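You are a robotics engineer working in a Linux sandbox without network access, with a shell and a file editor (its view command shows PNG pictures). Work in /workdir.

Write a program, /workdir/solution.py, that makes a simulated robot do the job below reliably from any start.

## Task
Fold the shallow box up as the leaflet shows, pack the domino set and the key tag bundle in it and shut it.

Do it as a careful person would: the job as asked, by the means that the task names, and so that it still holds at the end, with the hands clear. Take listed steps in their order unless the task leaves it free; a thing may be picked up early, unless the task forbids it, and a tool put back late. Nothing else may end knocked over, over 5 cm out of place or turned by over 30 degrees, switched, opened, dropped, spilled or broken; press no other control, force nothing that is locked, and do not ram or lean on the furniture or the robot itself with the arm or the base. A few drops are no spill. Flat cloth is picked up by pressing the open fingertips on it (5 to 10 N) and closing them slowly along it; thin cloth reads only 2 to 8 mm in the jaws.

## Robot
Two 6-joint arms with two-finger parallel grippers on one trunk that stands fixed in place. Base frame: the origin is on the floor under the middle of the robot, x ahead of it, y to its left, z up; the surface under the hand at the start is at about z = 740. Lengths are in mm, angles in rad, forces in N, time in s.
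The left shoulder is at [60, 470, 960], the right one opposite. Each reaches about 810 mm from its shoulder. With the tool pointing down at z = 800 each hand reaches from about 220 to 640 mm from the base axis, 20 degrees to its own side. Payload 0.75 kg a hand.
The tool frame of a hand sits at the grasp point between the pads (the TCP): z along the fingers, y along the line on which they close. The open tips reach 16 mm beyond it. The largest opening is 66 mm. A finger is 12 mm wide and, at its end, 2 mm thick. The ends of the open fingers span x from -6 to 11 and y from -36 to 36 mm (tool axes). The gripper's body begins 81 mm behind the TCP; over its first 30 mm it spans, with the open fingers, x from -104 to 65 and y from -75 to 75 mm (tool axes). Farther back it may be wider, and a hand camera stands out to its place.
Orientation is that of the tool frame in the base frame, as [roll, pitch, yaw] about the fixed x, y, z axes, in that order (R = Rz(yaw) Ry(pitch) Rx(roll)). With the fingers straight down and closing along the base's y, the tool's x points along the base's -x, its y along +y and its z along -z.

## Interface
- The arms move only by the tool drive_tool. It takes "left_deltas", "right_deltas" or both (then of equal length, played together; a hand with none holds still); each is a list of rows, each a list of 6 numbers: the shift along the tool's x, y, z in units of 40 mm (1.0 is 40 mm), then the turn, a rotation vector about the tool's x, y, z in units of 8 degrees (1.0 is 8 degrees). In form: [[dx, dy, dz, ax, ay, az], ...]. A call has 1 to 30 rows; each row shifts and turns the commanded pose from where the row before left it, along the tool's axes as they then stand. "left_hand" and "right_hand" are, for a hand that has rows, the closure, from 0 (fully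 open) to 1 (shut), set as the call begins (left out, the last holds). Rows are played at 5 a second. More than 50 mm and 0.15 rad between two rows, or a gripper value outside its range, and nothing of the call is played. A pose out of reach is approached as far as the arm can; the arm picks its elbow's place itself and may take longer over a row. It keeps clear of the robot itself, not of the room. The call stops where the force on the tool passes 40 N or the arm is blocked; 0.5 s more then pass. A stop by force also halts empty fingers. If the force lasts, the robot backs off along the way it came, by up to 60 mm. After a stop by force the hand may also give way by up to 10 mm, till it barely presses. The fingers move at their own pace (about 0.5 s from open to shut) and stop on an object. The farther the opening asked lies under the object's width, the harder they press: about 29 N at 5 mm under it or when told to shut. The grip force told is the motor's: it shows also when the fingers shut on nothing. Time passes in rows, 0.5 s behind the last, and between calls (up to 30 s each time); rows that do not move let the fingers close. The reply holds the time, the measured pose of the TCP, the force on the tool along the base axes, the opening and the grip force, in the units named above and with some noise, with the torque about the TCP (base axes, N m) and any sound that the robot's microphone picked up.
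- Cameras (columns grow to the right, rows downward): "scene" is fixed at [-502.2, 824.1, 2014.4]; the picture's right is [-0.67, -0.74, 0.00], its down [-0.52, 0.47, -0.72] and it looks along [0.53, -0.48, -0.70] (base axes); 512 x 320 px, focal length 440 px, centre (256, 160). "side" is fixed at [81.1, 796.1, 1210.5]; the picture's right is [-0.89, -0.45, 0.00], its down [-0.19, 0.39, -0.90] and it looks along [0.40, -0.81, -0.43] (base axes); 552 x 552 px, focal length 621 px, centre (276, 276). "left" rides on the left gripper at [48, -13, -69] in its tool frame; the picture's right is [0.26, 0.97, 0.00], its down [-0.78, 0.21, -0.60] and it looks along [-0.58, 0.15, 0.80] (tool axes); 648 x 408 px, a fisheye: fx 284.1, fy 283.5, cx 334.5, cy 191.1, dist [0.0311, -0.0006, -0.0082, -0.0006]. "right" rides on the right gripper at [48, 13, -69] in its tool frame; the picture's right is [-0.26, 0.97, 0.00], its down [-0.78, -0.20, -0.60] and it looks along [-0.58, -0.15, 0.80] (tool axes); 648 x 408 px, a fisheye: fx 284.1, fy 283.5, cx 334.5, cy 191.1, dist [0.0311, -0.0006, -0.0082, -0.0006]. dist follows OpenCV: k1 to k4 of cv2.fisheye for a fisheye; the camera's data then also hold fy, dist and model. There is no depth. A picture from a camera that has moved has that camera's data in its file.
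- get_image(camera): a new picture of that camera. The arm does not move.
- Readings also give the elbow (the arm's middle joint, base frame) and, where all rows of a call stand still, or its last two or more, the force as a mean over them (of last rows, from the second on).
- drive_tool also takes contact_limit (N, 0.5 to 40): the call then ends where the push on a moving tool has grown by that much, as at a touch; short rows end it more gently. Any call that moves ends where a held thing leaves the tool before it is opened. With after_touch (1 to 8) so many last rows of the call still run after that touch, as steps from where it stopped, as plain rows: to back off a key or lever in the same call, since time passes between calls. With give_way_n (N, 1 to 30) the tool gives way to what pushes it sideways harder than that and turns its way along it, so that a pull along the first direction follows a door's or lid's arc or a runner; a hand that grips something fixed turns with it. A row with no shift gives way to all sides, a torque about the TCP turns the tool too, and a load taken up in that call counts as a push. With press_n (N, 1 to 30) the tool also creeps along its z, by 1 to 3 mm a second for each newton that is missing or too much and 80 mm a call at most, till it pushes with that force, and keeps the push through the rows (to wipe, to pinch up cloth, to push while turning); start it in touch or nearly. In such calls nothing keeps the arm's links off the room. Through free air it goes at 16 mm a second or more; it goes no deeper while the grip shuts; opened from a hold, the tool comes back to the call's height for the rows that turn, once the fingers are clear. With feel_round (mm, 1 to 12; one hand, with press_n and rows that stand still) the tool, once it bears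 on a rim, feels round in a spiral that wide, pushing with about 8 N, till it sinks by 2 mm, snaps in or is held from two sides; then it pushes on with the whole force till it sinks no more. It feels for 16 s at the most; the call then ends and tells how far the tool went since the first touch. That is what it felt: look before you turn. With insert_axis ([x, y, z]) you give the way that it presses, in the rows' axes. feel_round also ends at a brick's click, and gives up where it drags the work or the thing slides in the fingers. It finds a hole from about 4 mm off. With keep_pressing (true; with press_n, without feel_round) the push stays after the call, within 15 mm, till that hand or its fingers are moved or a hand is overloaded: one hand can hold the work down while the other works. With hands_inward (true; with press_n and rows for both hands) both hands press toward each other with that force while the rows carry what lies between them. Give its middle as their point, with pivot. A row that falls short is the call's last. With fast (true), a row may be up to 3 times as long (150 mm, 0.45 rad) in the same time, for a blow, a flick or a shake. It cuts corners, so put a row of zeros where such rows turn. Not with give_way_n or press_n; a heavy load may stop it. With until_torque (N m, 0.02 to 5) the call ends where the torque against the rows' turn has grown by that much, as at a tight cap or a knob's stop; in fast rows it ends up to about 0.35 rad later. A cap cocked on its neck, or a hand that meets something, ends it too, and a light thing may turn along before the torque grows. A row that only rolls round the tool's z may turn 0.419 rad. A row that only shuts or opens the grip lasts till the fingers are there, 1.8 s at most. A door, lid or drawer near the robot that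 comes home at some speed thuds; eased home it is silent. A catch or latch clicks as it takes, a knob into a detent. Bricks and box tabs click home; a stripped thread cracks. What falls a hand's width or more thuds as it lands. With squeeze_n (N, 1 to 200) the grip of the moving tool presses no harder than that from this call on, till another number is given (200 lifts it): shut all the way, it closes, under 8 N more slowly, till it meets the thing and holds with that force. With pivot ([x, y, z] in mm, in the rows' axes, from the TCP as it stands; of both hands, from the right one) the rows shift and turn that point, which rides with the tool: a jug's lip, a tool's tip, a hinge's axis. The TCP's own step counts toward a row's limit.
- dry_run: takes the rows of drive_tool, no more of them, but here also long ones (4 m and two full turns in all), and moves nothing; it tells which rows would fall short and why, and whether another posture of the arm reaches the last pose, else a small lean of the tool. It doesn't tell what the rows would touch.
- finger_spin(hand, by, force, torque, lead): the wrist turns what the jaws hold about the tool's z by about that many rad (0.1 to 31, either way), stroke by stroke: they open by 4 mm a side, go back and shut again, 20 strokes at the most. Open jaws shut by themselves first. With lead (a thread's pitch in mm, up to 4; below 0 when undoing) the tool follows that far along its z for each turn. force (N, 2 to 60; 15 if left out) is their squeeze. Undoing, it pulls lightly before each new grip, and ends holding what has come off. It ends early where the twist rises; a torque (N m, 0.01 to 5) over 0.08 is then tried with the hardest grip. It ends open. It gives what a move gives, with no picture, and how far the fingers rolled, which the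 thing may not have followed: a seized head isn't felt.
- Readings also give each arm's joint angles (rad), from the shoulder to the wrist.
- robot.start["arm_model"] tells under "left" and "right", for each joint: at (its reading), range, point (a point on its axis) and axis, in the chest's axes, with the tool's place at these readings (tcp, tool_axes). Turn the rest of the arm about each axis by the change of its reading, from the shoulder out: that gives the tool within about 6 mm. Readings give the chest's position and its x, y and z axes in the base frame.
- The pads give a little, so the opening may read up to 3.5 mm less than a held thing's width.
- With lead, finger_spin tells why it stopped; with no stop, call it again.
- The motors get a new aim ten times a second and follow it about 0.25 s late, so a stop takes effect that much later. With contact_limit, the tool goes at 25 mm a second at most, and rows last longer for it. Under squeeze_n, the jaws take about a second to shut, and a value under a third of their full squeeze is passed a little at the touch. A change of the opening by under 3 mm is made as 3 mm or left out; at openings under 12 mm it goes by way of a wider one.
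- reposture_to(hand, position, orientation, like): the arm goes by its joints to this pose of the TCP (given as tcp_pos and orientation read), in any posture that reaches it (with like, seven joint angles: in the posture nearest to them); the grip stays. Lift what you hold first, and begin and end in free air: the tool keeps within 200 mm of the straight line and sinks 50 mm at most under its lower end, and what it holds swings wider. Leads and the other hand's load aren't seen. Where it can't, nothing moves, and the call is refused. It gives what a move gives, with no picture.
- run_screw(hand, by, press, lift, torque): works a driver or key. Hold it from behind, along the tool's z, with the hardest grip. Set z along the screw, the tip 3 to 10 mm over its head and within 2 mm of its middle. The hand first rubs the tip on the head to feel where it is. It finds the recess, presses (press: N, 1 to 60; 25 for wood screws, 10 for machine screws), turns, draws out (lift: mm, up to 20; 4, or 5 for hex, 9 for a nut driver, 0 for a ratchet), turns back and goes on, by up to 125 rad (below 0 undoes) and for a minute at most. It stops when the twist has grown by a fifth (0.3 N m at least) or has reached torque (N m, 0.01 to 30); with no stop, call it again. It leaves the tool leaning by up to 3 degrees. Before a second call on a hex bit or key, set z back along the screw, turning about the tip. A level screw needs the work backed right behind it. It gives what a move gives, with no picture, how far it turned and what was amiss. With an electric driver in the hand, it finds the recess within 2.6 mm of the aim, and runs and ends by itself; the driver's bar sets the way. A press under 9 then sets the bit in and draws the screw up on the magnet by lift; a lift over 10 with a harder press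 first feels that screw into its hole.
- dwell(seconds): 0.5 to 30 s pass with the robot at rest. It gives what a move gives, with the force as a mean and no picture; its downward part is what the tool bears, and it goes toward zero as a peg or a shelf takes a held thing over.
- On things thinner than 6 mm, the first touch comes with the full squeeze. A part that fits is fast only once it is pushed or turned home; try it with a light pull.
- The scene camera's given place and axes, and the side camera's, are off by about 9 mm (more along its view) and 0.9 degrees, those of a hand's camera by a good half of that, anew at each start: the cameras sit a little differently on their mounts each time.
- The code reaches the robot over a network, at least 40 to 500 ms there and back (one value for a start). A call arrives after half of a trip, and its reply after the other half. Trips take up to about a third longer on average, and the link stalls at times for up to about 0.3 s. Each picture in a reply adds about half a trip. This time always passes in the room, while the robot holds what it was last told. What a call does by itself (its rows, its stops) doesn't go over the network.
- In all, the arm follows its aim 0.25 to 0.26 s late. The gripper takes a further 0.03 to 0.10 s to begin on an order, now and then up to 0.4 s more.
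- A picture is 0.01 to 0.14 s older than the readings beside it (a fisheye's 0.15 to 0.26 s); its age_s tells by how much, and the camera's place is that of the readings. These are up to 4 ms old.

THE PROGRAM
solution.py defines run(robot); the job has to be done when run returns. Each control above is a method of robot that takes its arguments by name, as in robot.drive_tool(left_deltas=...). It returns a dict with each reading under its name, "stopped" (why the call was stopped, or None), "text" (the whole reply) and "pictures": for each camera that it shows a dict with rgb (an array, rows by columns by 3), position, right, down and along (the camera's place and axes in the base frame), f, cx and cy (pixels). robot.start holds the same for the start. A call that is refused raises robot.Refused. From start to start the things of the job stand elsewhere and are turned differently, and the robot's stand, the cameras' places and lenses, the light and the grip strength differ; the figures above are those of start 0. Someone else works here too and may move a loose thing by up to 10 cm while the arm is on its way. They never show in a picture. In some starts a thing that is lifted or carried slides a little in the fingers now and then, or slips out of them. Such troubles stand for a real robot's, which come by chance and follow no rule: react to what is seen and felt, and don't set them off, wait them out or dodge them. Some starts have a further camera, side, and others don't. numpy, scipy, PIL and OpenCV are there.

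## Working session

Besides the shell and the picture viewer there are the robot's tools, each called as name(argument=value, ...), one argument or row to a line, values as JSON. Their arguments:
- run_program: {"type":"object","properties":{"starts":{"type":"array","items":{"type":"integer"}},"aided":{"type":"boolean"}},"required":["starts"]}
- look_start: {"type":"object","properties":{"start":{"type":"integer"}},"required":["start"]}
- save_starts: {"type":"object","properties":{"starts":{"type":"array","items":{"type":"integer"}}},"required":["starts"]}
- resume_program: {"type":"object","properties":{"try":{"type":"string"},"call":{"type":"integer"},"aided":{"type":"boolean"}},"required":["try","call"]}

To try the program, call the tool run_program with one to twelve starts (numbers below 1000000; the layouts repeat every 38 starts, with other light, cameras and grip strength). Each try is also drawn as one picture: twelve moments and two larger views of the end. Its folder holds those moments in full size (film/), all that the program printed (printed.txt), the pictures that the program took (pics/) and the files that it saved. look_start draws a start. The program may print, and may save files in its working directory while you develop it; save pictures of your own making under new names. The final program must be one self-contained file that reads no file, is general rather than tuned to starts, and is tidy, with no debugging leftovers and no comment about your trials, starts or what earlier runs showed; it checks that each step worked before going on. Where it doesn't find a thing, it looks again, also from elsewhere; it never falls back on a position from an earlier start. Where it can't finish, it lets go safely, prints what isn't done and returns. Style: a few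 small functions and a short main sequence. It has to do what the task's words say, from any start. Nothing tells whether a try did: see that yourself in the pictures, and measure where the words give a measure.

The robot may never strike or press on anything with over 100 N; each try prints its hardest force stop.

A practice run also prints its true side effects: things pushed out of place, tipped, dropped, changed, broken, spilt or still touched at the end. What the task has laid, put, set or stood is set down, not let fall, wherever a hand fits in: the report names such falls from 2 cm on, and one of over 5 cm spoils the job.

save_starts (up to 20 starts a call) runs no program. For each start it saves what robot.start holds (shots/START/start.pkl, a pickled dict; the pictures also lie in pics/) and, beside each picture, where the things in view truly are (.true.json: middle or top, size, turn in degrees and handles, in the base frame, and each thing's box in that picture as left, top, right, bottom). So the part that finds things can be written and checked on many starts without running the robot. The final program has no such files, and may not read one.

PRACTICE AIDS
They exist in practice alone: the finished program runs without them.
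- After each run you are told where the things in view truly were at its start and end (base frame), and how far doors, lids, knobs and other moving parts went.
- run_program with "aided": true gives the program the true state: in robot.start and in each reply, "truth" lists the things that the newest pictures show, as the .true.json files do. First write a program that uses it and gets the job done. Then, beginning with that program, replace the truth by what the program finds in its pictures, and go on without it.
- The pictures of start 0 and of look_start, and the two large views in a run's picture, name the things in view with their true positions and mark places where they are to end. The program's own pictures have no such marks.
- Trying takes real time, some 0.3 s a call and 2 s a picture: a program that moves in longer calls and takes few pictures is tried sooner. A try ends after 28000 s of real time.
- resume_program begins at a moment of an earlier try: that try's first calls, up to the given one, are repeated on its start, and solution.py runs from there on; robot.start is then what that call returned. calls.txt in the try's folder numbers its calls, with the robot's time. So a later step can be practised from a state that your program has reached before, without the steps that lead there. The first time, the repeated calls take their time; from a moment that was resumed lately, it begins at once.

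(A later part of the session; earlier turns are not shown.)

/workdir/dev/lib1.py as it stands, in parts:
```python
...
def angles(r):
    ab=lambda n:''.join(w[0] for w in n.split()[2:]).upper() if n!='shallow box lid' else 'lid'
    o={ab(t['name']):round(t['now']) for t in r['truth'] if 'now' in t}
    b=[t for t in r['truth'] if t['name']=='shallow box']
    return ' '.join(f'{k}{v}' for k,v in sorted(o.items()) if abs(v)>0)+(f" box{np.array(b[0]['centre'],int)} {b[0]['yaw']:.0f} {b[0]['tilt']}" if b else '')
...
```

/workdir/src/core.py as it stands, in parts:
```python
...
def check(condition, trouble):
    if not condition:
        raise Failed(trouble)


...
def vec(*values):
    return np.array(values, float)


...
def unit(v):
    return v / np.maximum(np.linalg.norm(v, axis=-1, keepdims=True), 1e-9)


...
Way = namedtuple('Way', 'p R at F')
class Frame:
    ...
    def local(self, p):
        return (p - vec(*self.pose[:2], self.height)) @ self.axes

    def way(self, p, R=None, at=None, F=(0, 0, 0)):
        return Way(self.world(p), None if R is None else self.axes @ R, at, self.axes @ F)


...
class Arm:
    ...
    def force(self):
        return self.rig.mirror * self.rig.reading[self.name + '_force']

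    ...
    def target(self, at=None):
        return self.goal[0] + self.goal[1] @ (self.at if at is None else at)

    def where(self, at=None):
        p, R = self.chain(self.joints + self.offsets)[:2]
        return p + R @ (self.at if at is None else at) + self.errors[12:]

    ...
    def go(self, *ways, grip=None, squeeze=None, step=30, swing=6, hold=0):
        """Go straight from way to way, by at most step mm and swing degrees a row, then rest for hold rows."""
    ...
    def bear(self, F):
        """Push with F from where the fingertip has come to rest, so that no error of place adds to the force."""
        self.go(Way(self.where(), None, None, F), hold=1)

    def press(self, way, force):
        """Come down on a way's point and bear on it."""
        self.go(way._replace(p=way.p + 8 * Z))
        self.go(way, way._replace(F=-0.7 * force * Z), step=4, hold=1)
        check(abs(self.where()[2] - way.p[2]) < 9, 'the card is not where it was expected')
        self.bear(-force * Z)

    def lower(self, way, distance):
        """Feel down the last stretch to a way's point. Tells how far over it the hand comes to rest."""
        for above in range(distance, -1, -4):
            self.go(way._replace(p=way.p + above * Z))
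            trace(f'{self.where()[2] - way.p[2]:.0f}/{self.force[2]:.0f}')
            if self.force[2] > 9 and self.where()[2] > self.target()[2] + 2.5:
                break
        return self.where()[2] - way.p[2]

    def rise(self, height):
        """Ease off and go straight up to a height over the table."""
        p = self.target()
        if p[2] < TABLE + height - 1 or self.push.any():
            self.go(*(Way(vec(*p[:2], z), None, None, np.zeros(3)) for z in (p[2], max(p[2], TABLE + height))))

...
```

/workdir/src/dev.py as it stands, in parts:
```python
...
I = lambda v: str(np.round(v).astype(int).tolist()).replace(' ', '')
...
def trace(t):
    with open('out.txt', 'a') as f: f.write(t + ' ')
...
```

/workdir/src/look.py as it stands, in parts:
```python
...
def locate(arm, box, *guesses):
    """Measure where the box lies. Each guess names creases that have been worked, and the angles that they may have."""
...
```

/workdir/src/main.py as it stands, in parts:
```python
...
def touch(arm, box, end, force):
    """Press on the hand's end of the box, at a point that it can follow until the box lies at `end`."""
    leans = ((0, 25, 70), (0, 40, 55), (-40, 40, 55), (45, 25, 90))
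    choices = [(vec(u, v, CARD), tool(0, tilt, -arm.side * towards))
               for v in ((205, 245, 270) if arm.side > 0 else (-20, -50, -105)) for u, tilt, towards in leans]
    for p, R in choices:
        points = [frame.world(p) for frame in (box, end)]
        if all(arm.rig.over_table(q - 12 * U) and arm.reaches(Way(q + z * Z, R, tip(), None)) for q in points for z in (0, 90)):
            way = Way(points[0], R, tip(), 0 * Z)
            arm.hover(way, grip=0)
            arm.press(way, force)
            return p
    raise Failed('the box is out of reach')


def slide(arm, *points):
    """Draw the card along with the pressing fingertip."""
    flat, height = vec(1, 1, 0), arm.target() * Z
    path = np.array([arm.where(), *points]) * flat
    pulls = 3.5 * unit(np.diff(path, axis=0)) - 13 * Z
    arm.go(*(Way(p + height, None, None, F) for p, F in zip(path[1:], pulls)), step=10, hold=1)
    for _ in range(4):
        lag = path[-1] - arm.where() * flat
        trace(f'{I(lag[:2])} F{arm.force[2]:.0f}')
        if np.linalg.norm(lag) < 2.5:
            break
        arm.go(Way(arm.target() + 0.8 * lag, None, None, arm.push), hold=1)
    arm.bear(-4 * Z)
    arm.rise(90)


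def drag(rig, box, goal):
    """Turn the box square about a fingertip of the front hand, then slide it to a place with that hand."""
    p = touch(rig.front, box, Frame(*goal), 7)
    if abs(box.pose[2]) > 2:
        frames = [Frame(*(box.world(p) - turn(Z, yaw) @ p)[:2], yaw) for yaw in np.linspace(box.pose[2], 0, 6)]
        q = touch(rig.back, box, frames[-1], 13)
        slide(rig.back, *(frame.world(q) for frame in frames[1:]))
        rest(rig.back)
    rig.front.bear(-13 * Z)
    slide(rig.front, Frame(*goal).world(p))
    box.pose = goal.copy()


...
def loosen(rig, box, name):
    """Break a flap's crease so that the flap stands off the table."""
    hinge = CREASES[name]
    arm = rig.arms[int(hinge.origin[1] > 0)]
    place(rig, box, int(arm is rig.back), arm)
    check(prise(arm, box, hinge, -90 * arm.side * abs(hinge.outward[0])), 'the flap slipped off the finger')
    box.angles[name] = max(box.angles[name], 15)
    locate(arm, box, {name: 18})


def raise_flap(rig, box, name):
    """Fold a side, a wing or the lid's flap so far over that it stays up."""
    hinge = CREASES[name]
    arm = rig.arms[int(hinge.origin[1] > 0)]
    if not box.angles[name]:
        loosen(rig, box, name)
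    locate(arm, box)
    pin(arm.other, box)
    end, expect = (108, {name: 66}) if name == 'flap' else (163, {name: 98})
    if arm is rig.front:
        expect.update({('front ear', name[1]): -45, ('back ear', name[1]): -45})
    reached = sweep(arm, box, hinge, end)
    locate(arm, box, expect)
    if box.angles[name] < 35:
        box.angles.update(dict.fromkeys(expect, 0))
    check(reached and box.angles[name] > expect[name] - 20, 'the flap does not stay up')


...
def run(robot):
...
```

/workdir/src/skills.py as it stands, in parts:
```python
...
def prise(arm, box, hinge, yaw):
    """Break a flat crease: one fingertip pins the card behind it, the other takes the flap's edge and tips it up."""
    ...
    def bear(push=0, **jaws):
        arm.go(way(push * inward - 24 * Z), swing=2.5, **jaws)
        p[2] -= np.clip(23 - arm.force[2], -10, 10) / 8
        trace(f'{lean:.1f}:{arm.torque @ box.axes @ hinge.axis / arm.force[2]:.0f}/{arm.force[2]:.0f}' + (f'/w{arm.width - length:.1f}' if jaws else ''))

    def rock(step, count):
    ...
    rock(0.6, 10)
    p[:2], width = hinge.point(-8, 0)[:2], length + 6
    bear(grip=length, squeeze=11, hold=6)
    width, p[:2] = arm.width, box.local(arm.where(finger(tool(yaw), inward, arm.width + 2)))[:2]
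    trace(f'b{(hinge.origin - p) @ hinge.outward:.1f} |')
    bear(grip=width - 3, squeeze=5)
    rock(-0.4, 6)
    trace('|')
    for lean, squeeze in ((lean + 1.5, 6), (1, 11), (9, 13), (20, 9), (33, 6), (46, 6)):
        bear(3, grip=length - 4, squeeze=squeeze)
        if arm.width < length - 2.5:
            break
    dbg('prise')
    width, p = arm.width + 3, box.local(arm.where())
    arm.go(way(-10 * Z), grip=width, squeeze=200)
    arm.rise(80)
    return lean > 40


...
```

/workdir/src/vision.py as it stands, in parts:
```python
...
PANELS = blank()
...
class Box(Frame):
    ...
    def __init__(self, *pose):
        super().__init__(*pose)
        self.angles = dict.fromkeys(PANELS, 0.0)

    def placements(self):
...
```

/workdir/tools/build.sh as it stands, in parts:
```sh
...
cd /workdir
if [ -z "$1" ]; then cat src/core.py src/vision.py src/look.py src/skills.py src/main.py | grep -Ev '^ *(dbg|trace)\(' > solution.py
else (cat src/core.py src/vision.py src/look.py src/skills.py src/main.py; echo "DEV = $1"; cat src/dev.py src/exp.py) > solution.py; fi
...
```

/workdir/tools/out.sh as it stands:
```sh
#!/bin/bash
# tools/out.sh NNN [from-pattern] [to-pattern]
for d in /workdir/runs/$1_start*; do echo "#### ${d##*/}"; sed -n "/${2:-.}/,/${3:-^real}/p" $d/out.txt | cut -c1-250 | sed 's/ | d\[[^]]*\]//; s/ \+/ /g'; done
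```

```bash
cd /workdir; python - <<'E'
s=open('src/skills.py').read()
s=s.replace("((lean + 1.5, 6), (1, 11), (9, 13), (20, 9), (33, 6), (46, 6))","((lean + 1.5, 6), (1, 11), (9, 13), (20, 10), (32, 8), (44, 6))")
s=s.replace('''    width, p = arm.width + 3, box.local(arm.where())
    arm.go(way(-10 * Z), grip=width, squeeze=200)
    arm.rise(80)
    return lean > 40
''','''    held, lean = lean > 40, 24
    arm.go(way(-20 * Z), grip=width + 3, hold=2)
    trace(f'w{arm.width - width:.1f}')
    arm.go(way(-10 * Z), squeeze=200, hold=1)
    arm.rise(80)
    return held
''')
open('src/skills.py','w').write(s)
s=open('src/main.py').read()
s=s.replace('''    check(prise(arm, box, hinge, -90 * arm.side * abs(hinge.outward[0])), 'the flap slipped off the finger')
    box.angles[name] = max(box.angles[name], 15)
    locate(arm, box, {name: 18})
''','''    held = prise(arm, box, hinge, -90 * arm.side * abs(hinge.outward[0]))
    box.angles[name] = max(box.angles[name], 15 * held)
    locate(arm, box, {name: 20})
    check(held, 'the flap slipped off the finger')
    box.loose.add(name)
''')
s=s.replace("    if not box.angles[name]:\n","    if name not in box.loose:\n")
s=s.replace('''        box.angles.update(dict.fromkeys(expect, 0))
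''','''        box.loose.remove(name)
        box.angles.update({**dict.fromkeys(expect, 0), name: box.angles[name]})
''')
s=s.replace('''            arm.press(way, force)
            return p
''','''            arm.press(way, force)
            return box.local(arm.where())
''')
a=s.index('def slide('); b=s.index('def drag(')
s=s[:a]+'''def slide(arm, *points):
    """Draw the card along with the pressing fingertip, which gives a little."""
    flat, height = vec(1, 1, 0), arm.target() * Z
    path = np.array([arm.where(), *points]) * flat
    headings = unit(np.diff(path, axis=0))
    path[-1] += 2 * headings[-1]
    arm.go(*(Way(p + height, None, None, 3.5 * h - 13 * Z) for p, h in zip(path[1:], headings)), step=10, hold=1)
    for _ in range(3):
        lag = path[-1] - arm.where() * flat
        trace(f'{I(lag[:2])} F{arm.force[2]:.0f}')
        if np.linalg.norm(lag) < 2.5:
            break
        arm.go(Way(arm.target() + 0.8 * lag, None, None, 3.5 * unit(lag) - 13 * Z), hold=1)
    arm.bear(-4 * Z)
    arm.rise(90)


'''+s[b:]
open('src/main.py','w').write(s)
s=open('src/vision.py').read()
s=s.replace("        self.angles = dict.fromkeys(PANELS, 0.0)\n","        self.angles, self.loose = dict.fromkeys(PANELS, 0.0), set()      # loose creases have been broken\n")
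open('src/vision.py','w').write(s)
s=open('src/core.py').read()
s=s.replace("            trace(f'{self.where()[2] - way.p[2]:.0f}/{self.force[2]:.0f}')\n","")
open('src/core.py','w').write(s)
s=open('src/skills.py').read()
s=s.replace('''        trace(f'{lean:.1f}:{arm.torque @ box.axes @ hinge.axis / arm.force[2]:.0f}/{arm.force[2]:.0f}' + (f'/w{arm.width - length:.1f}' if jaws else ''))
''','''        trace(f'{arm.width - length:.1f}' if jaws else '.')
''')
open('src/skills.py','w').write(s)
E
tools/build.sh "dict()"
```

```text
(no output)
```

run_program(
  starts=[0,12,16,7],
  aided=true,
)

```text
start 0: the program ran to its end; ended at 1106 s after 813 calls; force stops 0; side effects: none; picture: runs/068_start0/film.png
truly, at the start (base frame, mm): shallow box middle [425.0, 19.0, 741.0], turned -1.0 degrees; domino set middle [440.0, -317.0, 753.0], turned -164.0 degrees; shallow box inside top [425.0, 21.0, 743.0], turned -1.0 degrees; key tag bundle middle [505.0, 373.0, 752.0], turned 163.0 degrees; shallow box left front ear middle [321.0, -86.0, 741.0], turned to -0.0 degrees (shut 90.0, open 0.0); shallow box front wall middle [423.0, -87.0, 741.0], turned to -0.0 degrees (shut 90.0, open 0.0); shallow box wall top middle [422.0, -116.0, 741.0], turned to -0.0 degrees (shut 90.0, open 0.0); shallow box inner wall middle [421.0, -144.0, 741.0], turned to 0.0 degrees (shut 90.0, open 0.0); shallow box left side middle [323.0, 22.0, 741.0], turned to -0.0 degrees (shut 90.0, open 0.0); shallow box right front ear middle [524.0, -90.0, 741.0], turned to -0.0 degrees (shut 90.0, open 0.0); shallow box left back ear middle [326.0, 128.0, 741.0], turned to 0.0 degrees (shut 90.0, open 0.0); shallow box right side middle [527.0, 17.0, 741.0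], turned to -0.0 degrees (shut 90.0, open 0.0); shallow box back wall middle [427.0, 126.0, 741.0], turned to -0.0 degrees (shut 90.0, open 0.0); shallow box left lid wing middle [339.0, 233.0, 741.0], turned to 0.0 degrees (shut 90.0, open 0.0); shallow box lid middle [430.0, 228.0, 741.0], turned to 0.0 degrees (shut 90.0, open 0.0); shallow box right back ear middle [529.0, 123.0, 741.0], turned to 0.0 degrees (shut 90.0, open 0.0)
truly, at the end (base frame, mm): shallow box middle [405.0, -21.0, 741.0], turned -3.0 degrees; shallow box inside top [405.0, -19.0, 743.0], turned -3.0 degrees; shallow box wall top middle [401.0, -99.0, 792.0], turned to 87.8 degrees (shut 90.0, open 0.0); shallow box front wall middle [401.0, -103.0, 767.0], turned to 89.4 degrees (shut 90.0, open 0.0); shallow box inner wall middle [402.0, -96.0, 767.0], turned to 91.4 degrees (shut 90.0, open 0.0); shallow box lid flap middle [402.0, -91.0, 765.0], turned to 85.5 degrees (shut 90.0, open 0.0); shallow box left back ear middle [360.0, 58.0, 767.0], turned to 92.3 degrees (shut 90.0, open 0.0); shallow box back wall middle [409.0, 61.0, 767.0], turned to 87.9 degrees (shut 90.0, open 0.0)
truly, parts that move: shallow box left front ear turns from 90 (shut) to 0 (open) degrees: -0 at the start, -78.1 to 144.8 on the way, 89.6 at the end; shallow box front wall turns from 90 (shut) to 0 (open) degrees: -0 at the start, -0.1 to 90.5 on the way, 89.4 at the end; shallow box wall top turns from 90 (shut) to 0 (open) degrees: -0 at the start, -0 to 97.7 on the way, 87.8 at the end; shallow box inner wall turns from 90 (shut) to 0 (open) degrees: 0 at the start, -0.2 to 109.5 on the way, 91.4 at the end; shallow box left side turns from 90 (shut) to 0 (open) degrees: -0 at the start, -0.1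 to 160.7 on the way, 89.9 at the end; shallow box right front ear turns from 90 (shut) to 0 (open) degrees: -0 at the start, -78.8 to 147 on the way, 89.6 at the end; shallow box left back ear turns from 90 (shut) to 0 (open) degrees: 0 at the start, -78.1 to 172 on the way, 92.3 at the end; shallow box right side turns from 90 (shut) to 0 (open) degrees: -0 at the start, -0 to 160.9 on the way, 90 at the end
812 at [406 -18.6 -2.5] back=89 lid=92 flap=86 | d[0.1 -0.4 0.4] 
ALL DONE
real 981

start 12: the program ran to its end; ended at 974 s after 664 calls; force stops 0; side effects: none; picture: runs/068_start12/film.png
truly, at the start (base frame, mm): shallow box middle [455.0, 91.0, 741.0], turned 139.0 degrees; domino set middle [597.0, -294.0, 753.0], turned -140.0 degrees; shallow box inside top [454.0, 90.0, 743.0], turned 139.0 degrees; key tag bundle middle [428.0, 387.0, 752.0], turned -150.0 degrees; shallow box lid middle [319.0, -67.0, 741.0], turned to -0.0 degrees (shut 90.0, open 0.0); shallow box right front ear middle [448.0, 239.0, 741.0], turned to -0.0 degrees (shut 90.0, open 0.0); shallow box left lid wing middle [387.0, -129.0, 741.0], turned to 0.0 degrees (shut 90.0, open 0.0); shallow box back wall middle [385.0, 10.0, 741.0], turned to -0.0 degrees (shut 90.0, open 0.0); shallow box lid flap middle [256.0, -141.0, 741.0], turned to -0.0 degrees (shut 90.0, open 0.0); shallow box right lid wing middle [248.0, -10.0, 741.0], turned to 0.0 degrees (shut 90.0, open 0.0); shallow box left back ear middle [463.0, -56.0, 741.0], turned to 0.0 degrees (shut 90.0, open 0.0); shallow box right side middle [378.0, 157.0, 741.0], turned to 0.0 degrees (shut 90.0, open 0.0); shallow box right back ear middle [309.0, 76.0, 741.0], turned to 0.0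 degrees (shut 90.0, open 0.0); shallow box front wall middle [524.0, 172.0, 741.0], turned to -0.0 degrees (shut 90.0, open 0.0); shallow box wall top middle [543.0, 194.0, 741.0], turned to -0.0 degrees (shut 90.0, open 0.0); shallow box inner wall middle [561.0, 215.0, 741.0], turned to 0.0 degrees (shut 90.0, open 0.0)
truly, at the end (base frame, mm): shallow box middle [396.0, 67.0, 741.0], turned -179.0 degrees; domino set middle [430.0, -430.0, 753.0], turned -180.0 degrees; shallow box inside top [396.0, 66.0, 743.0], turned -179.0 degrees; key tag bundle middle [428.0, 387.0, 752.0], turned -150.0 degrees; shallow box lid flap middle [400.0, -238.0, 742.0], turned to 0.0 degrees (shut 90.0, open 0.0); shallow box wall top middle [396.0, 146.0, 793.0], turned to 69.9 degrees (shut 90.0, open 0.0); shallow box front wall middle [396.0, 149.0, 767.0], turned to 89.7 degrees (shut 90.0, open 0.0); shallow box inner wall middle [396.0, 142.0, 769.0], turned to 107.4 degrees (shut 90.0, open 0.0); shallow box right lid wing middle [307.0, -145.0, 742.0], turned to 0.1 degrees (shut 90.0, open 0.0); shallow box left front ear middle [443.0, 146.0, 767.0], turned to 89.6 degrees (shut 90.0, open 0.0); shallow box lid middle [399.0, -141.0, 742.0], turned to -0.1 degrees (shut 90.0, open 0.0); shallow box left lid wing middle [490.0, -143.0, 742.0], turned to 0.1 degrees (shut 90.0, open 0.0); shallow box right side middle [320.0, 67.0, 767.0], turned to 90.0 degrees (shut 90.0, open 0.0); shallow box right back ear middle [302.0, -32.0, 766.0], turned to -43.2 degrees (shut 90.0, open 0.0); shallow box left side middle [473.0, 68.0, 767.0], turned to 90.0 degrees (shut 90.0, open 0.0)
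truly, parts that move: shallow box lid turns from 90 (shut) to 0 (open) degrees: -0 at the start, -0.1 to -0 on the way, -0.1 at the end; shallow box right front ear turns from 90 (shut) to 0 (open) degrees: -0 at the start, -76.2 to 148.7 on the way, 89.6 at the end; shallow box left lid wing turns from 90 (shut) to 0 (open) degrees: 0 at the start, 0 to 0.1 on the way, 0.1 at the end; shallow box back wall turns from 90 (shut) to 0 (open) degrees: -0 at the start, -0.1 to 0.4 on the way, 0 at the end; shallow box lid flap turns from 90 (shut) to 0 (open) degrees: -0 at the start, -0 to 0.1 on the way, 0 at the end; shallow box right lid wing turns from 90 (shut) to 0 (open) degrees: 0 at the start, 0 to 0.1 on the way, 0.1 at the end; shallow box left back ear turns from 90 (shut) to 0 (open) degrees: 0 at the start, -78.3 to 0.1 on the way, -44.5 at the end; shallow box right side turns from 90 (shut) to 0 (open) degrees: 0 at the start, -0.4 to 160.1 on the way, 90 at the end
FAILED 663 the tabs are not in their slots
664 failed l[-88,-329,250] e[2,1,0] F[2,-1,0] w66 r[-94,467,250] e[3,-3,0] F[2,0,-1] w0  IW107
real 836

start 16: the program ran to its end; ended at 1303 s after 1049 calls; force stops 0; side effects: none; picture: runs/068_start16/film.png
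truly, at the start (base frame, mm): shallow box middle [497.0, -24.0, 741.0], turned 9.0 degrees; domino set middle [695.0, -352.0, 753.0], turned 124.0 degrees; shallow box inside top [497.0, -23.0, 743.0], turned 9.0 degrees; key tag bundle middle [613.0, 325.0, 752.0], turned -62.0 degrees; shallow box left lid wing middle [373.0, 170.0, 741.0], turned to 0.0 degrees (shut 90.0, open 0.0); shallow box lid middle [464.0, 181.0, 741.0], turned to 0.0 degrees (shut 90.0, open 0.0); shallow box lid flap middle [448.0, 277.0, 741.0], turned to 0.0 degrees (shut 90.0, open 0.0); shallow box left back ear middle [380.0, 64.0, 741.0], turned to 0.0 degrees (shut 90.0, open 0.0); shallow box back wall middle [480.0, 81.0, 741.0], turned to -0.0 degrees (shut 90.0, open 0.0); shallow box right lid wing middle [553.0, 199.0, 741.0], turned to 0.0 degrees (shut 90.0, open 0.0); shallow box right back ear middle [580.0, 97.0, 741.0], turned to 0.0 degrees (shut 90.0, open 0.0); shallow box left side middle [397.0, -41.0, 741.0], turned to -0.0 degrees (shut 90.0, open 0.0); shallow box right side middle [598.0, -8.0, 741.0], turned to -0.0 degrees (shut 90.0, open 0.0); shallow box left front ear middle [414.0, -147.0, 741.0], turned to -0.0 degrees (shut 90.0, open 0.0); shallow box front wall middle [514.0, -130.0, 741.0], turned to -0.0 degrees (shut 90.0, open 0.0)
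truly, at the end (base frame, mm): shallow box middle [442.0, -7.0, 741.0], turned 0.0 degrees; shallow box inside top [442.0, -5.0, 743.0], turned 0.0 degrees; shallow box wall top middle [441.0, -86.0, 792.0], turned to 87.8 degrees (shut 90.0, open 0.0); shallow box front wall middle [441.0, -89.0, 767.0], turned to 89.4 degrees (shut 90.0, open 0.0); shallow box inner wall middle [441.0, -82.0, 767.0], turned to 91.4 degrees (shut 90.0, open 0.0); shallow box left back ear middle [394.0, 70.0, 767.0], turned to 92.5 degrees (shut 90.0, open 0.0); shallow box lid flap middle [441.0, -77.0, 769.0], turned to 86.7 degrees (shut 90.0, open 0.0); shallow box back wall middle [442.0, 76.0, 767.0], turned to 87.8 degrees (shut 90.0, open 0.0)
truly, parts that move: shallow box left lid wing turns from 90 (shut) to 0 (open) degrees: 0 at the start, 0 to 169.4 on the way, 101.2 at the end; shallow box lid turns from 90 (shut) to 0 (open) degrees: 0 at the start, -0.2 to 93.1 on the way, 93.1 at the end; shallow box lid flap turns from 90 (shut) to 0 (open) degrees: 0 at the start, 0 to 111 on the way, 86.7 at the end; shallow box left back ear turns from 90 (shut) to 0 (open) degrees: 0 at the start, -76.8 to 172 on the way, 92.5 at the end; shallow box back wall turns from 90 (shut) to 0 (open) degrees: -0 at the start, -0.3 to 90.9 on the way, 87.8 at the end; shallow box right lid wing turns from 90 (shut) to 0 (open) degrees: 0 at the start, 0 to 172 on the way, 102.8 at the end; shallow box right back ear turns from 90 (shut) to 0 (open) degrees: 0 at the start, -77.9 to 172 on the way, 92.9 at the end; shallow box left side turns from 90 (shut) to 0 (open) degrees: -0 at the start, -2.3 to 160.3 on the way, 89.9 at the end
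1048 at [437.1 -8.8 -0.4] back=88 lid=92 flap=86 | d[-0.5 1.3 -0.7] lid93
ALL DONE
real 1151

start 7: the program ran to its end; ended at 416 s after 397 calls; force stops 1, the hardest at 42 N; side effects: none; picture: runs/068_start7/film.png
truly, at the start (base frame, mm): shallow box middle [368.0, -83.0, 741.0], turned -13.0 degrees; domino set middle [639.0, -301.0, 753.0], turned -30.0 degrees; shallow box inside top [368.0, -82.0, 743.0], turned -13.0 degrees; key tag bundle middle [349.0, 271.0, 752.0], turned 25.0 degrees; shallow box inner wall middle [332.0, -242.0, 741.0], turned to 0.0 degrees (shut 90.0, open 0.0); shallow box wall top middle [338.0, -215.0, 741.0], turned to -0.0 degrees (shut 90.0, open 0.0); shallow box front wall middle [344.0, -187.0, 741.0], turned to -0.0 degrees (shut 90.0, open 0.0); shallow box left back ear middle [293.0, 43.0, 741.0], turned to 0.0 degrees (shut 90.0, open 0.0); shallow box right front ear middle [443.0, -211.0, 741.0], turned to -0.0 degrees (shut 90.0, open 0.0); shallow box left lid wing middle [326.0, 143.0, 741.0], turned to 0.0 degrees (shut 90.0, open 0.0); shallow box left front ear middle [245.0, -165.0, 741.0], turned to -0.0 degrees (shut 90.0, open 0.0); shallow box back wall middle [392.0, 21.0, 741.0], turned to -0.0 degrees (shut 90.0, open 0.0); shallow box lid middle [414.0, 120.0, 741.0], turned to 0.0 degrees (shut 90.0, open 0.0); shallow box left side middle [269.0, -61.0, 741.0], turned to -0.0 degrees (shut 90.0, open 0.0); shallow box right side middle [467.0, -106.0, 741.0], turned to -0.0 degrees (shut 90.0, open 0.0); shallow box lid flap middle [436.0, 214.0, 741.0], turned to 0.0 degrees (shut 90.0, open 0.0)
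truly, at the end (base frame, mm): shallow box middle [407.0, -100.0, 742.0], turned -2.0 degrees; domino set middle [639.0, -301.0, 753.0], turned -30.0 degrees; shallow box inside top [407.0, -98.0, 743.0], turned -2.0 degrees; key tag bundle middle [438.0, 429.0, 752.0], turned 0.0 degrees; shallow box inner wall middle [402.0, -263.0, 742.0], turned to -0.0 degrees (shut 90.0, open 0.0); shallow box wall top middle [403.0, -235.0, 742.0], turned to -0.0 degrees (shut 90.0, open 0.0); shallow box left front ear middle [302.0, -204.0, 742.0], turned to 0.0 degrees (shut 90.0, open 0.0); shallow box front wall middle [404.0, -207.0, 742.0], turned to 0.0 degrees (shut 90.0, open 0.0); shallow box lid flap middle [418.0, 205.0, 742.0], turned to 0.0 degrees (shut 90.0, open 0.0); shallow box right front ear middle [503.0, -211.0, 750.0], turned to 0.0 degrees (shut 90.0, open 0.0); shallow box left lid wing middle [323.0, 115.0, 742.0], turned to 0.1 degrees (shut 90.0, open 0.0); shallow box left side middle [306.0, -96.0, 742.0], turned to 0.0 degrees (shut 90.0, open 0.0); shallow box lid middle [414.0, 108.0, 741.0], turned to 0.0 degrees (shut 90.0, open 0.0); shallow box right side middle [507.0, -103.0, 750.0], turned to 20.6 degrees (shut 90.0, open 0.0); shallow box right lid wing middle [506.0, 108.0, 742.0], turned to 0.1 degrees (shut 90.0, open 0.0)
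truly, parts that move: shallow box inner wall turns from 90 (shut) to 0 (open) degrees: 0 at the start, 0 to 0 on the way, -0 at the end; shallow box wall top turns from 90 (shut) to 0 (open) degrees: -0 at the start, -0 to -0 on the way, -0 at the end; shallow box front wall turns from 90 (shut) to 0 (open) degrees: -0 at the start, -0 to -0 on the way, 0 at the end; shallow box left back ear turns from 90 (shut) to 0 (open) degrees: 0 at the start, 0 to 0 on the way, 0 at the end; shallow box right front ear turns from 90 (shut) to 0 (open) degrees: -0 at the start, -0 to -0 on the way, 0 at the end; shallow box left lid wing turns from 90 (shut) to 0 (open) degrees: 0 at the start, 0 to 0.1 on the way, 0.1 at the end; shallow box left front ear turns from 90 (shut) to 0 (open) degrees: -0 at the start, -0 to -0 on the way, 0 at the end; shallow box back wall turns from 90 (shut) to 0 (open) degrees: -0 at the start, -0 to -0 on the way, -0 at the end
FAILED 396 the flap slipped off the finger
397 failed r[-83,-301,250] e[2,2,0] F[2,1,1] w66 l[-116,496,250] e[0,0,0] F[0,-1,0] w0  
real 326
```

```bash
cd /workdir; tools/out.sh 068 "== 2" | grep -v "^real" | cut -c1-200 | head -230
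```

```text
#### 068_start0
== 2 loosen s+ 153
157 at [426.6 22.3 -1.2] 
[0,5] F7 [5,-6] F5 [2,-3] F17 175 at [407.4 -82.6 -3.4] 
[1,-1] F8 [1,2] F9 200 at [400 -90.4 -0.8] 
. . . . . 5.8 b6.8 | 6.1 . . . . | 5.2 4.9 4.7 3.8 2.8 1.4 223 prise RS51
w1.4 231 at [401.9 -88.1 -2.9] s+=22 RS22
== 3 loosen s- 231
6.1 b8.1 | 5.4 . . . . . . | 4.9 4.7 4.2 3.5 2.6 1.2 255 prise LS55
w1.5 263 at [400.2 -87 -1.6] s-=20 LS25
== 4 loosen inner 263
. . . 7.6 b7.5 | 7.4 . . | 4.3 4.1 3.9 3.6 3.0 2.0 286 prise IW41 WT8
w1.9 294 at [402.7 -86.1 -2.9] inner=17 IW16 WT1
== 5 raise_flap s+ 294
147/17 154/15 160/15 312 swept r[33,-55,18] e[0,3,2] F[8,2,17] w0 RBE-79 RFE-79 RS161
318 at [399.7 -84.1 -3.1] s+=97 fe+=-45 be+=-45 RBE-45 RS96
== 6 raise_flap s- 318
159/10 161/14 330 swept r[-31,-59,18] e[1,-1,1] F[-6,-2,14] w0 LBE-78 LFE-78 LS161 RFE-45
336 at [400.3 -82.1 -2.4] s-=100 fe-=-44 be-=-44 LBE-44 LFE-44 LS96
== 7 fold_front_ear 1 336
345 ear r[91,-110,25] e[1,1,1] F[-1,-1,4] w2 RFE-26 RS94
348 twisted r[57,-46,24] e[-2,0,2] F[-4,-4,3] w2 RFE147 RS88
355 at [401.2 -81.6 -2.4] s+=91 fe+=88 RFE87 RS90
== 8 fold_front_ear -1 355
364 ear r[-89,-110,23] e[1,1,-1] F[0,-1,3] w2 LFE-26
367 twisted r[-56,-51,21] e[3,-4,-1] F[2,0,0] w2 LFE145 LS89
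374 at [400.6 -81.3 -2.2] s-=89 fe-=87 LFE86
== 9 roll_front 374
385 wall up r[-1,-60,84] e[-1,1,1] F[-3,-5,1] w20 FW90 IW32 LFE90 RFE90 WT11
392 rolled r[-2,-62,44] e[-2,4,-1] F[1,0,5] w20 IW34 WT97
397 at [400.8 -80.7 -2.2] front=52 top=59 inner=18 FW52 IW21 LFE87 RFE87 WT56
== 10 lock_front 397
410 STOP in row 4 (right hand): the held thing left the tool; the comma
414 deep r[-2,-83,4] e[-2,0,-1] F[0,-1,10] w33 FW90 IW53 LFE90 RFE90 WT97
416 pinched r[-1,-79,4] e[-1,-1,-1] F[1,2,2] w8 IW110 WT71
421 tucked IW101 WT78
425 heard: click, click
428 pressed r[2,-77,54] e[2,0,3] F[1,0,26] w0 IW89 WT90
434 at [403.2 -83.5 -2.1] front=93 
== 11 loosen w+ 434
439 at [402.7 -81 -1.4] 
. . . . 10.8 b10.3 | 10.8 . . . . | 8.3 7.8 7.4 6.6 4.9 3.2 461 prise RLW55
w1.9 469 at [405 -81.8 -0.8] w+=26 RLW25
== 12 loosen w- 469
6.4 b8.3 | 6.4 . . . . . . | 6.2 5.7 5.3 4.6 3.5 2.0 493 prise LLW56
w1.4 501 at [404.2 -81.5 -1] w-=21 LLW26
== 13 loosen flap 501
. . . 5.1 b6.1 | 5.1 . . | 5.0 4.7 4.4 3.8 2.9 2.0 524 prise LF50
w1.5 532 at [403.9 -82.2 -0.9] flap=21 LF21
== 14 raise_flap w+ 532
167/4 172/10 549 swept l[30,232,9] e[-6,-3,-5] F[4,-1,8] w0 RLW172
555 at [404.3 -82.2 -0.7] w+=104 RLW103
== 15 raise_flap w- 555
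166/3 167/4 567 swept l[-32,239,10] e[3,4,-4] F[0,-2,3] w0 LLW169
573 at [404.2 -82.7 -1] w-=99 LLW101
== 16 raise_flap flap 573
583 swept l[1,274,33] e[1,-3,1] F[0,2,2] w0 LF112
589 at [403.7 -83.3 -1.1] flap=66 LF65
== 17 fold_back_ear 1 589
[-4,4] F15 [-2,2] F13 [1,-1] F16 613 at [403.4 -16.1 -2.6] 
618 clamp r[1,-78,26] e[1,0,0] F[-1,0,7] w8 IW91
625 pushed l[65,50,52] e[7,5,3] F[-4,2,1] w0 RBE172
633 at [403.5 -15.9 -2.7] be+=103 RBE103
== 18 fold_back_ear -1 633
642 clamp r[-1,-79,28] e[-1,-1,2] F[0,-1,4] w8 
649 pushed l[-63,41,51] e[-5,-4,2] F[1,2,4] w0 LBE172
657 at [403.3 -16 -2.4] be-=103 LBE103 WT88
== 19 pack domino set 657
669 domino set off [53.5 -392 2.4] 
679 grasp r[52,-417,11] e[-1,-1,-1] F[-1,1,7] w44 
697 down r[-1,-24,14] e[-1,0,1] F[1,0,1] w44 
706 domino set off [2.8 -0.8 2.4] 
== 20 pack key tag bundle 708
718 key tag bundle off [11.4 430.2 -13.7] 
728 grasp l[10,464,11] e[-1,0,-1] F[0,0,11] w40 
746 down l[-2,33,16] e[-2,-1,3] F[2,-1,0] w40 
755 key tag bundle off [1.5 0.9 -0.8] 
== 21 shut_lid 757
766 clamp r[-1,-79,28] e[-1,-1,2] F[0,0,6] w8 
774 lifted l[0,207,168] e[0,-1,0] F[-1,1,-1] w2 LF69 lid13
779 60 l[0,171,150] e[0,0,-1] F[-1,1,0] w0 LF65 lid11
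786 65 l[-2,21,84] e[-2,-3,3] F[0,-1,4] w0 r[3,-88,29] e[3,-2,-1] F[0,-2,1] w0 BW91 lid64
789 cup r[-1,-85,97] e[-1,1,3] F[0,0,2] w58 l[-3,22,81] e[-3,-1,0] F[1,-1,2] w0 lid68
793 push -0.5 r[5,-67,75] e[5,-6,0] F[-3,-7,2] w58 l[0,82,32] e[0,-2,0] F[-2,4,0] w0 BW86 LBE95 LF109 RBE95 lid77
795 in r[5,-69,55] e[5,-6,-2] F[4,1,-1] w58 l[1,82,33] e[1,-2,1] F[-2,3,1] w0 LBE92 RBE92 lid84
798 free r[-2,-39,74] e[-2,2,-1] F[2,2,0] w58 l[1,84,31] e[1,0,-1] F[-2,-1,0] w0 LF92
800 press 1 r[-1,-41,54] e[-1,2,0] F[0,1,2] w58 BW88 LF87 lid93
802 press 2 r[-2,-42,51] e[-2,1,-2] F[0,1,1] w58 
812 at [406 -18.6 -2.5] back=89 lid=92 flap=86 
ALL DONE
#### 068_start12
== 2 loosen s+ 123
127 at [465.3 -90.9 40.6] 
[5,4] F18 [1,3] F16 [1,2] F18 [2,1] F8 154 at [430.6 -92.3 6.8] 
[6,3] F19 [3,2] F18 [2,3] F18 [3,-1] F6 [-16,15] F0 [24,-19] F3 185 at [422.4 -95.4 -0.7] 
[6,-3] F9 [-7,6] F9 [8,-7] F8 203 at [411.9 -90.9 -2.1] 
[1,0] F8 [3,-1] F10 [-11,11] F5 [16,-12] F7 227 RETRY the box does not slide into place l[3,-23,88] e[-2,2,-2] F[0,-1,-1] w0 r[-91,487,249] e[1,-1,-1] F[2,0,0] w0 
[1,0] F7 251 at [400.8 -86.9 -2.5] 
. . . 7.0 b7.6 | 7.0 . | 6.7 6.5 6.0 5.2 -3.7 268 prise LS11
w2.1 276 at [401 -86 -2.9] s+=11 
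277 RETRY the flap slipped off the finger l[-58,-50,136] e[1,1,-4] F[1,2,-1] w66 r[-115,481,250] e[0,0,0] F[0,1,0] w0 
. . . . 5.4 b6.7 | 5.6 . . . | 2.0 1.9 1.6 0.8 -0.4 -5.2 305 prise LS57
w1.9 313 at [397.7 -84.8 -4.6] s+=26 LS26
== 3 loosen s- 313
[-1,-1] F8 [3,-2] F16 [-1,0] F14 343 at [405.7 -89.6 -3.8] 
[0,-1] F8 [-3,4] F20 [-1,-2] F18 369 at [404 -81.1 -3.3] 
6.8 b7.9 | 6.5 . . . . . . | 6.4 6.0 5.6 4.8 3.6 2.0 389 prise RS55
w2.0 397 at [402.6 -79.3 -1.8] s-=20 RS25
== 4 loosen inner 397
. . . 7.9 b8.1 | 7.9 . | 7.1 7.0 6.5 6.0 5.4 4.1 419 prise IW36 WT13
w2.1 427 at [403.5 -78.7 -2] inner=15 IW13 WT1
== 5 raise_flap s+ 427
146/15 153/13 160/14 445 swept l[33,-53,19] e[1,5,2] F[5,1,14] w0 LBE-78 LFE-78 LS161
451 at [400.5 -77.9 -2.4] s+=98 fe+=-45 be+=-45 LBE-45 LS96
== 6 raise_flap s- 451
158/13 161/13 463 swept l[-31,-59,18] e[2,-1,2] F[-3,-1,11] w0 LFE-45 RBE-76 RFE-76 RS160
469 at [402.9 -77.1 -1.8] s-=96 fe-=-43 be-=-46 RBE-43 RFE-43 RS96
== 7 fold_front_ear 1 469
478 ear l[90,-111,25] e[0,0,2] F[0,0,5] w2 LFE-26 LS94
481 twisted l[59,-46,25] e[-1,0,3] F[-5,-6,4] w2 LFE147 LS88
488 at [402.7 -75.5 -1.7] s+=91 fe+=88 LFE88 LS90
== 8 fold_front_ear -1 488
497 ear l[-91,-114,22] e[0,-3,-2] F[1,0,-1] w2 RFE-26
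500 twisted l[-57,-46,22] e[2,1,-1] F[3,3,0] w2 RFE149 RS88
507 at [402.1 -76.3 -1.6] s-=90 fe-=87 RFE88 RS90
== 9 roll_front 507
518 wall up l[-3,-59,84] e[-3,2,1] F[-3,-4,2] w20 FW90 IW34 LFE90 RFE90 WT11
525 rolled l[-3,-62,44] e[-3,4,-1] F[-1,-1,6] w20 FW87 IW39 WT90
530 at [402.7 -76.6 -1.5] front=50 top=62 inner=15 FW52 IW23 LFE88 RFE88 WT53
== 10 lock_front 530
545 deep l[-2,-83,5] e[-2,1,0] F[1,0,3] w32 FW90 IW55 LFE90 RFE90 WT98
547 pinched l[-1,-77,5] e[-1,2,0] F[2,2,-4] w8 IW109 WT71
552 tucked 
559 pressed l[1,-77,55] e[1,0,5] F[-4,-4,30] w0 
565 at [403.1 -78.2 -1.4] front=93 
566 RETRY the tabs are not in their slots l[-60,-48,136] e[1,0,-4] F[3,2,-1] w66 r[1,69,1] e[-1,3,-1] F[0,0,26] w0 
591 deep l[-3,-81,5] e[-3,2,0] F[0,1,1] w33 FW88 IW84
593 pinched l[-2,-73,4] e[-2,6,-1] F[5,9,-6] w8 FW90 IW110
598 tucked 
605 pressed l[1,-77,55] e[1,0,5] F[-2,-2,27] w0 IW108
611 at [403.2 -74.4 -0.9] front=92 
612 RETRY the tabs are not in their slots l[-60,-53,136] e[1,0,-4] F[1,1,-1] w66 r[0,66,1] e[-1,3,0] F[1,-2,26] w0 
637 deep l[-3,-80,5] e[-3,3,0] F[0,0,2] w34 FW87 IW83
639 pinched l[-3,-71,3] e[-3,7,-2] F[5,9,-7] w8 FW90 IW111 WT69
644 tucked IW109
651 pressed l[0,-76,54] e[0,0,4] F[-1,-3,28] w0 
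657 at [403.2 -70.8 -0.4] front=92 
658 RETRY the tabs are not in their slots l[-60,-54,135] e[0,0,-5] F[1,2,-1] w66 r[1,64,1] e[0,3,0] F[1,-2,25] w0 
FAILED 663 the tabs are not in their slots
664 failed l[-88,-329,250] e[2,1,0] F[2,-1,0] w66 r[-94,467,250] e[3,-3,0] F[2,0,-1] w0 IW107
#### 068_start16
== 2 loosen s+ 155
159 at [491.8 -27 9.5] 
[7,1] F18 [2,1] F18 [1,1] F19 [0,2] F8 186 at [445.6 -137.3 -1.5] 
[2,1] F8 201 at [435.5 -142.9 -2.1] 
. . . 7.0 b7.7 | 7.0 . . | 4.2 3.8 3.4 3.0 1.8 -5.8 220 prise RS17
w1.6 228 at [434.7 -142.3 -3.3] s+=17 
== 3 loosen s- 228
3.4 b4.4 | 3.4 . . . . . . | 3.0 3.0 2.6 1.8 1.4 -0.2 252 prise LS51
w0.8 260 at [435 -141.4 -2.9] s-=20 LS21
== 4 loosen inner 260
. . . 6.9 b7.6 | 6.9 . . | 4.5 4.1 4.1 3.7 3.3 2.1 283 prise IW40 WT8
w2.0 291 at [437.8 -139.8 -4.2] inner=15 IW15 WT1
== 5 raise_flap s+ 291
149/12 154/17 163/11 309 swept r[31,-56,15] e[-1,2,-1] F[7,1,12] w0 RBE-78 RFE-78 RS161
315 at [434.5 -138.8 -4.8] s+=97 fe+=-44 be+=-45 RBE-44 RS96
== 6 raise_flap s- 315
158/15 164/12 327 swept r[-31,-59,16] e[1,-1,-1] F[-6,-2,13] w0 LBE-77 LFE-77 LS160 RFE-44
333 at [436.4 -138 -4.3] s-=98 fe-=-45 be-=-44 LBE-44 LFE-44 LS96
== 7 fold_front_ear 1 333
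342 ear r[91,-112,25] e[1,-1,1] F[0,-1,3] w2 RFE-25 RS94
345 twisted r[60,-46,24] e[0,0,2] F[-3,-3,4] w2 RFE149 RS89
352 at [437.4 -137.2 -4.1] s+=91 fe+=89 RFE88 RS91
== 8 fold_front_ear -1 352
361 ear r[-90,-111,21] e[1,0,-3] F[0,0,5] w2 LFE-25 LS94
364 twisted r[-57,-47,21] e[2,0,-1] F[2,3,-5] w2 LFE148 LS87
371 at [437.5 -137.5 -3.9] s-=90 fe-=87 LFE88 LS89
== 9 roll_front 371
382 wall up r[-1,-59,85] e[-1,2,2] F[-2,-4,0] w20 FW90 IW31 LFE90 RFE90 WT10
389 rolled r[-2,-62,43] e[-2,3,-1] F[0,-1,4] w20 FW88 IW37 WT89
394 at [436.5 -137.8 -3.9] front=51 top=62 inner=14 FW51 IW23 LFE88 RFE88 WT51
== 10 lock_front 394
409 deep r[-1,-83,7] e[-1,0,2] F[1,0,4] w32 FW90 IW54 LFE90 RFE90 WT98
411 pinched r[-1,-77,8] e[-1,1,3] F[1,2,-1] w8 IW110 WT70
413 heard: click, click
416 tucked IW99 WT80
423 pressed r[-1,-76,50] e[-1,0,0] F[1,1,24] w0 IW89 WT90
429 at [437.3 -139.4 -3.9] front=93 
== 11 loosen w+ 429
434 at [437.5 -137.2 -3.7] 
[-2,-1] F8 [-4,5] F16 [-2,2] F16 [1,-1] F17 463 at [440.2 -52.5 -3.8] 
[1,-1] F7 [-2,2] F8 [13,-12] F1 [-9,10] F14 492 at [450.5 -64 -3.4] 
[-2,-1] F7 [3,-2] F8 [-17,18] F2 [18,-21] F9 521 at [444.8 -63.6 -2.5] 
[0,0] F7 [-2,2] F14 [0,0] F13 545 RETRY the box does not slide into place r[-125,-341,250] e[3,2,0] F[2,1,0] w0 l[-127,455,250] e[1,-1,0] F[1,0,0] w0 
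553 at [438.2 -55.3 -2.6] 
. . . . 8.7 b8.4 | 8.7 . . | 7.1 6.7 6.3 5.9 -6.1 572 prise RLW10
w1.6 580 at [436 -55 -2.9] w+=12 
581 RETRY the flap slipped off the finger r[-108,-351,250] e[1,0,0] F[0,1,0] w0 l[-58,234,137] e[1,0,-3] F[3,-1,-1] w66 
. . . . 5.5 b6.5 | 5.9 . . | 5.5 5.1 4.7 3.5 -0.1 -1.3 608 prise RLW61
w2.0 616 at [435.6 -55.7 -2.7] w+=30 RLW28
== 12 loosen w- 616
5.9 b5.9 | 6.3 . . . . . . | 5.9 5.5 5.1 4.3 3.1 -0.1 640 prise LLW54
w0.4 648 at [436.6 -56.3 -2.8] w-=20 LLW25
== 13 loosen flap 648
. . 6.4 b6.1 | 6.4 . | 4.8 4.8 4.4 3.6 2.8 2.0 669 prise LF49
w0.4 677 at [438.2 -57.8 -2.5] flap=20 LF20
== 14 raise_flap w+ 677
166/3 171/7 694 swept l[32,231,10] e[-3,-4,-4] F[4,-1,9] w0 RLW172
700 at [437.9 -59.5 -2.2] w+=104 RLW103
== 15 raise_flap w- 700
165/3 168/3 712 swept l[-35,239,10] e[1,4,-4] F[-1,-2,2] w0 LLW169
718 at [437.8 -59 -2.4] w-=99 LLW102
== 16 raise_flap flap 718
728 swept l[0,274,32] e[0,-2,0] F[-2,3,2] w0 LF111
734 at [436.9 -59.4 -2.7] flap=66 LF65
== 17 fold_back_ear 1 734
[0,-1] F7 [-4,3] F14 [-3,3] F16 [-1,1] F18 768 at [435.7 -7.8 -3.6] 
[-2,-1] F8 [-1,-1] F17 799 clamp r[2,-76,29] e[2,2,3] F[0,0,4] w8 
806 pushed l[63,51,53] e[5,5,4] F[-3,2,2] w0 RBE172
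814 at [438.1 -4.5 -3.5] be+=103 RBE103
== 18 fold_back_ear -1 814
[1,-1] F6 [1,1] F8 846 at [434.3 -10.8 -3.6] 
[0,-2] F8 [2,1] F15 [0,0] F16 873 at [434.8 -7 -1] 
878 clamp r[-1,-78,25] e[-1,0,-1] F[-1,-2,4] w8 IW91
885 pushed l[-64,41,51] e[-6,-5,2] F[1,3,3] w0 LBE172
893 at [433.4 -7.5 -0.9] be-=103 LBE103 WT88
== 19 pack domino set 893
905 domino set off [14.4 -405.3 0.7] 
915 grasp r[12,-430,11] e[-2,-1,-1] F[1,1,5] w44 
933 down r[-2,-22,16] e[-2,2,3] F[0,1,3] w44 
```

```bash
cd /workdir
cp -r src src_068; sed -n '/^933/,$p' runs/068_start16/out.txt | cut -c1-150 | sed 's/ | d\[[^]]*\]//'; sed -n '/== 2/,$p' runs/068_start7/out.txt | cut -c1-200 | sed 's/ | d\[[^]]*\]//'
```

```text
933 down r[-2,-22,16] e[-2,2,3] F[0,1,3] w44  
942 domino set off [3.3 1.6 0.7]  
== 20 pack key tag bundle 944
954 key tag bundle off [1.1 402.6 0.7]  
964 grasp l[0,435,10] e[-1,-2,-2] F[-1,0,3] w40  
982 down l[-1,35,14] e[-1,1,1] F[-1,1,0] w40  
991 key tag bundle off [-0 1.6 0.7]  
== 21 shut_lid 993
1002 clamp r[0,-77,28] e[0,1,2] F[-1,-2,4] w8  
1010 lifted l[-1,208,169] e[-1,0,1] F[-3,3,-1] w2  LF68 lid12
1015 60 l[-2,169,149] e[-2,-2,-1] F[-2,2,0] w0  LF65
1022 65 l[-1,18,85] e[-1,-5,4] F[1,-1,2] w0 r[3,-89,29] e[3,-3,-1] F[-1,-1,0] w0  BW91 lid62
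1025 cup r[-2,-86,96] e[-2,0,2] F[0,0,2] w58 l[-1,19,83] e[-1,-4,2] F[1,0,1] w0  lid66
1029 push -2.7 r[6,-66,77] e[6,-5,2] F[-2,-6,2] w58 l[-1,81,32] e[-1,-3,0] F[-1,3,0] w0  BW86 LBE95 LF108 RBE96 lid75
1031 in r[5,-69,56] e[5,-6,-1] F[3,1,-1] w58 l[-1,81,31] e[-1,-3,-1] F[-1,3,0] w0  LBE92 LF106 RBE93 lid83
1034 free r[-2,-39,74] e[-2,1,0] F[3,4,-1] w58 l[2,85,30] e[2,1,-2] F[-1,0,0] w0  LF92
1036 press 1 r[-1,-43,54] e[-1,0,1] F[-1,0,2] w58  BW88 LF88 lid91
1038 press 2 r[-1,-44,51] e[-1,-2,-2] F[-1,-1,2] w58  
1048 at [437.1 -8.8 -0.4] back=88 lid=92 flap=86 lid93
ALL DONE
real 1151
== 2 loosen s+ 156
160 at [368.8 -84.4 -13.1] 
[-4,-4] F7 [-1,-1] F8 [3,-1] F16 [1,0] F15 187 at [410 -97.5 -4.1] 
[-1,-2] F8 [-2,2] F9 [12,-10] F2 [-6,6] F16 215 at [418.3 -105.4 -1.8] 
[2,-3] F8 [-10,10] F8 [15,-14] F5 233 at [412.5 -95.4 -3.2] 
. . . . 3.4 b5.1 | 3.5 . . . | 2.8 2.6 2.1 1.7 0.9 -0.1 254 prise  RS49
255 STOP in row 2 (right hand): the force on the tool passed its limit 
256 RETRY stopped in row 2 (right hand): the force on the tool passed its limit at 42 N (the readings are from after the stop); the commanded pose is now the measured one r[74,-57,7] e[3,2,7] F[0,1,0]
268 at [413.4 -92.3 -5.9] 
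[-1,-3] F8 [16,15] F0 [0,1] F12 [0,4] F9 [9,-9] F3 [-3,-1] F16 302 at [417.5 -99.7 -4.4] 
[-3,-2] F8 [-3,-2] F8 [2,-1] F7 [0,1] F8 333 at [409.6 -101 -2] 
. . . . 0.5 b5.2 | 0.0 . . . | -2.6 349 prise  
w1.8 357 at [409.1 -100.9 -2.3] s+=22 
358 RETRY the flap slipped off the finger r[-58,-50,137] e[2,0,-3] F[2,3,0] w66 l[-119,496,249] e[0,0,-1] F[1,0,0] w0  
. . . . 0.7 b5.4 | -0.9 . . . . | -2.2 -2.5 -3.0 384 prise  RS32
w2.0 392 at [407.2 -100.7 -2.2] s+=22 RS21
393 RETRY the flap slipped off the finger r[-57,-51,136] e[1,-1,-4] F[2,3,0] w66 l[-116,496,250] e[0,0,1] F[-1,0,0] w0  
FAILED 396 the flap slipped off the finger
397 failed r[-83,-301,250] e[2,2,0] F[2,1,1] w66 l[-116,496,250] e[0,0,0] F[0,-1,0] w0  
real 326
```

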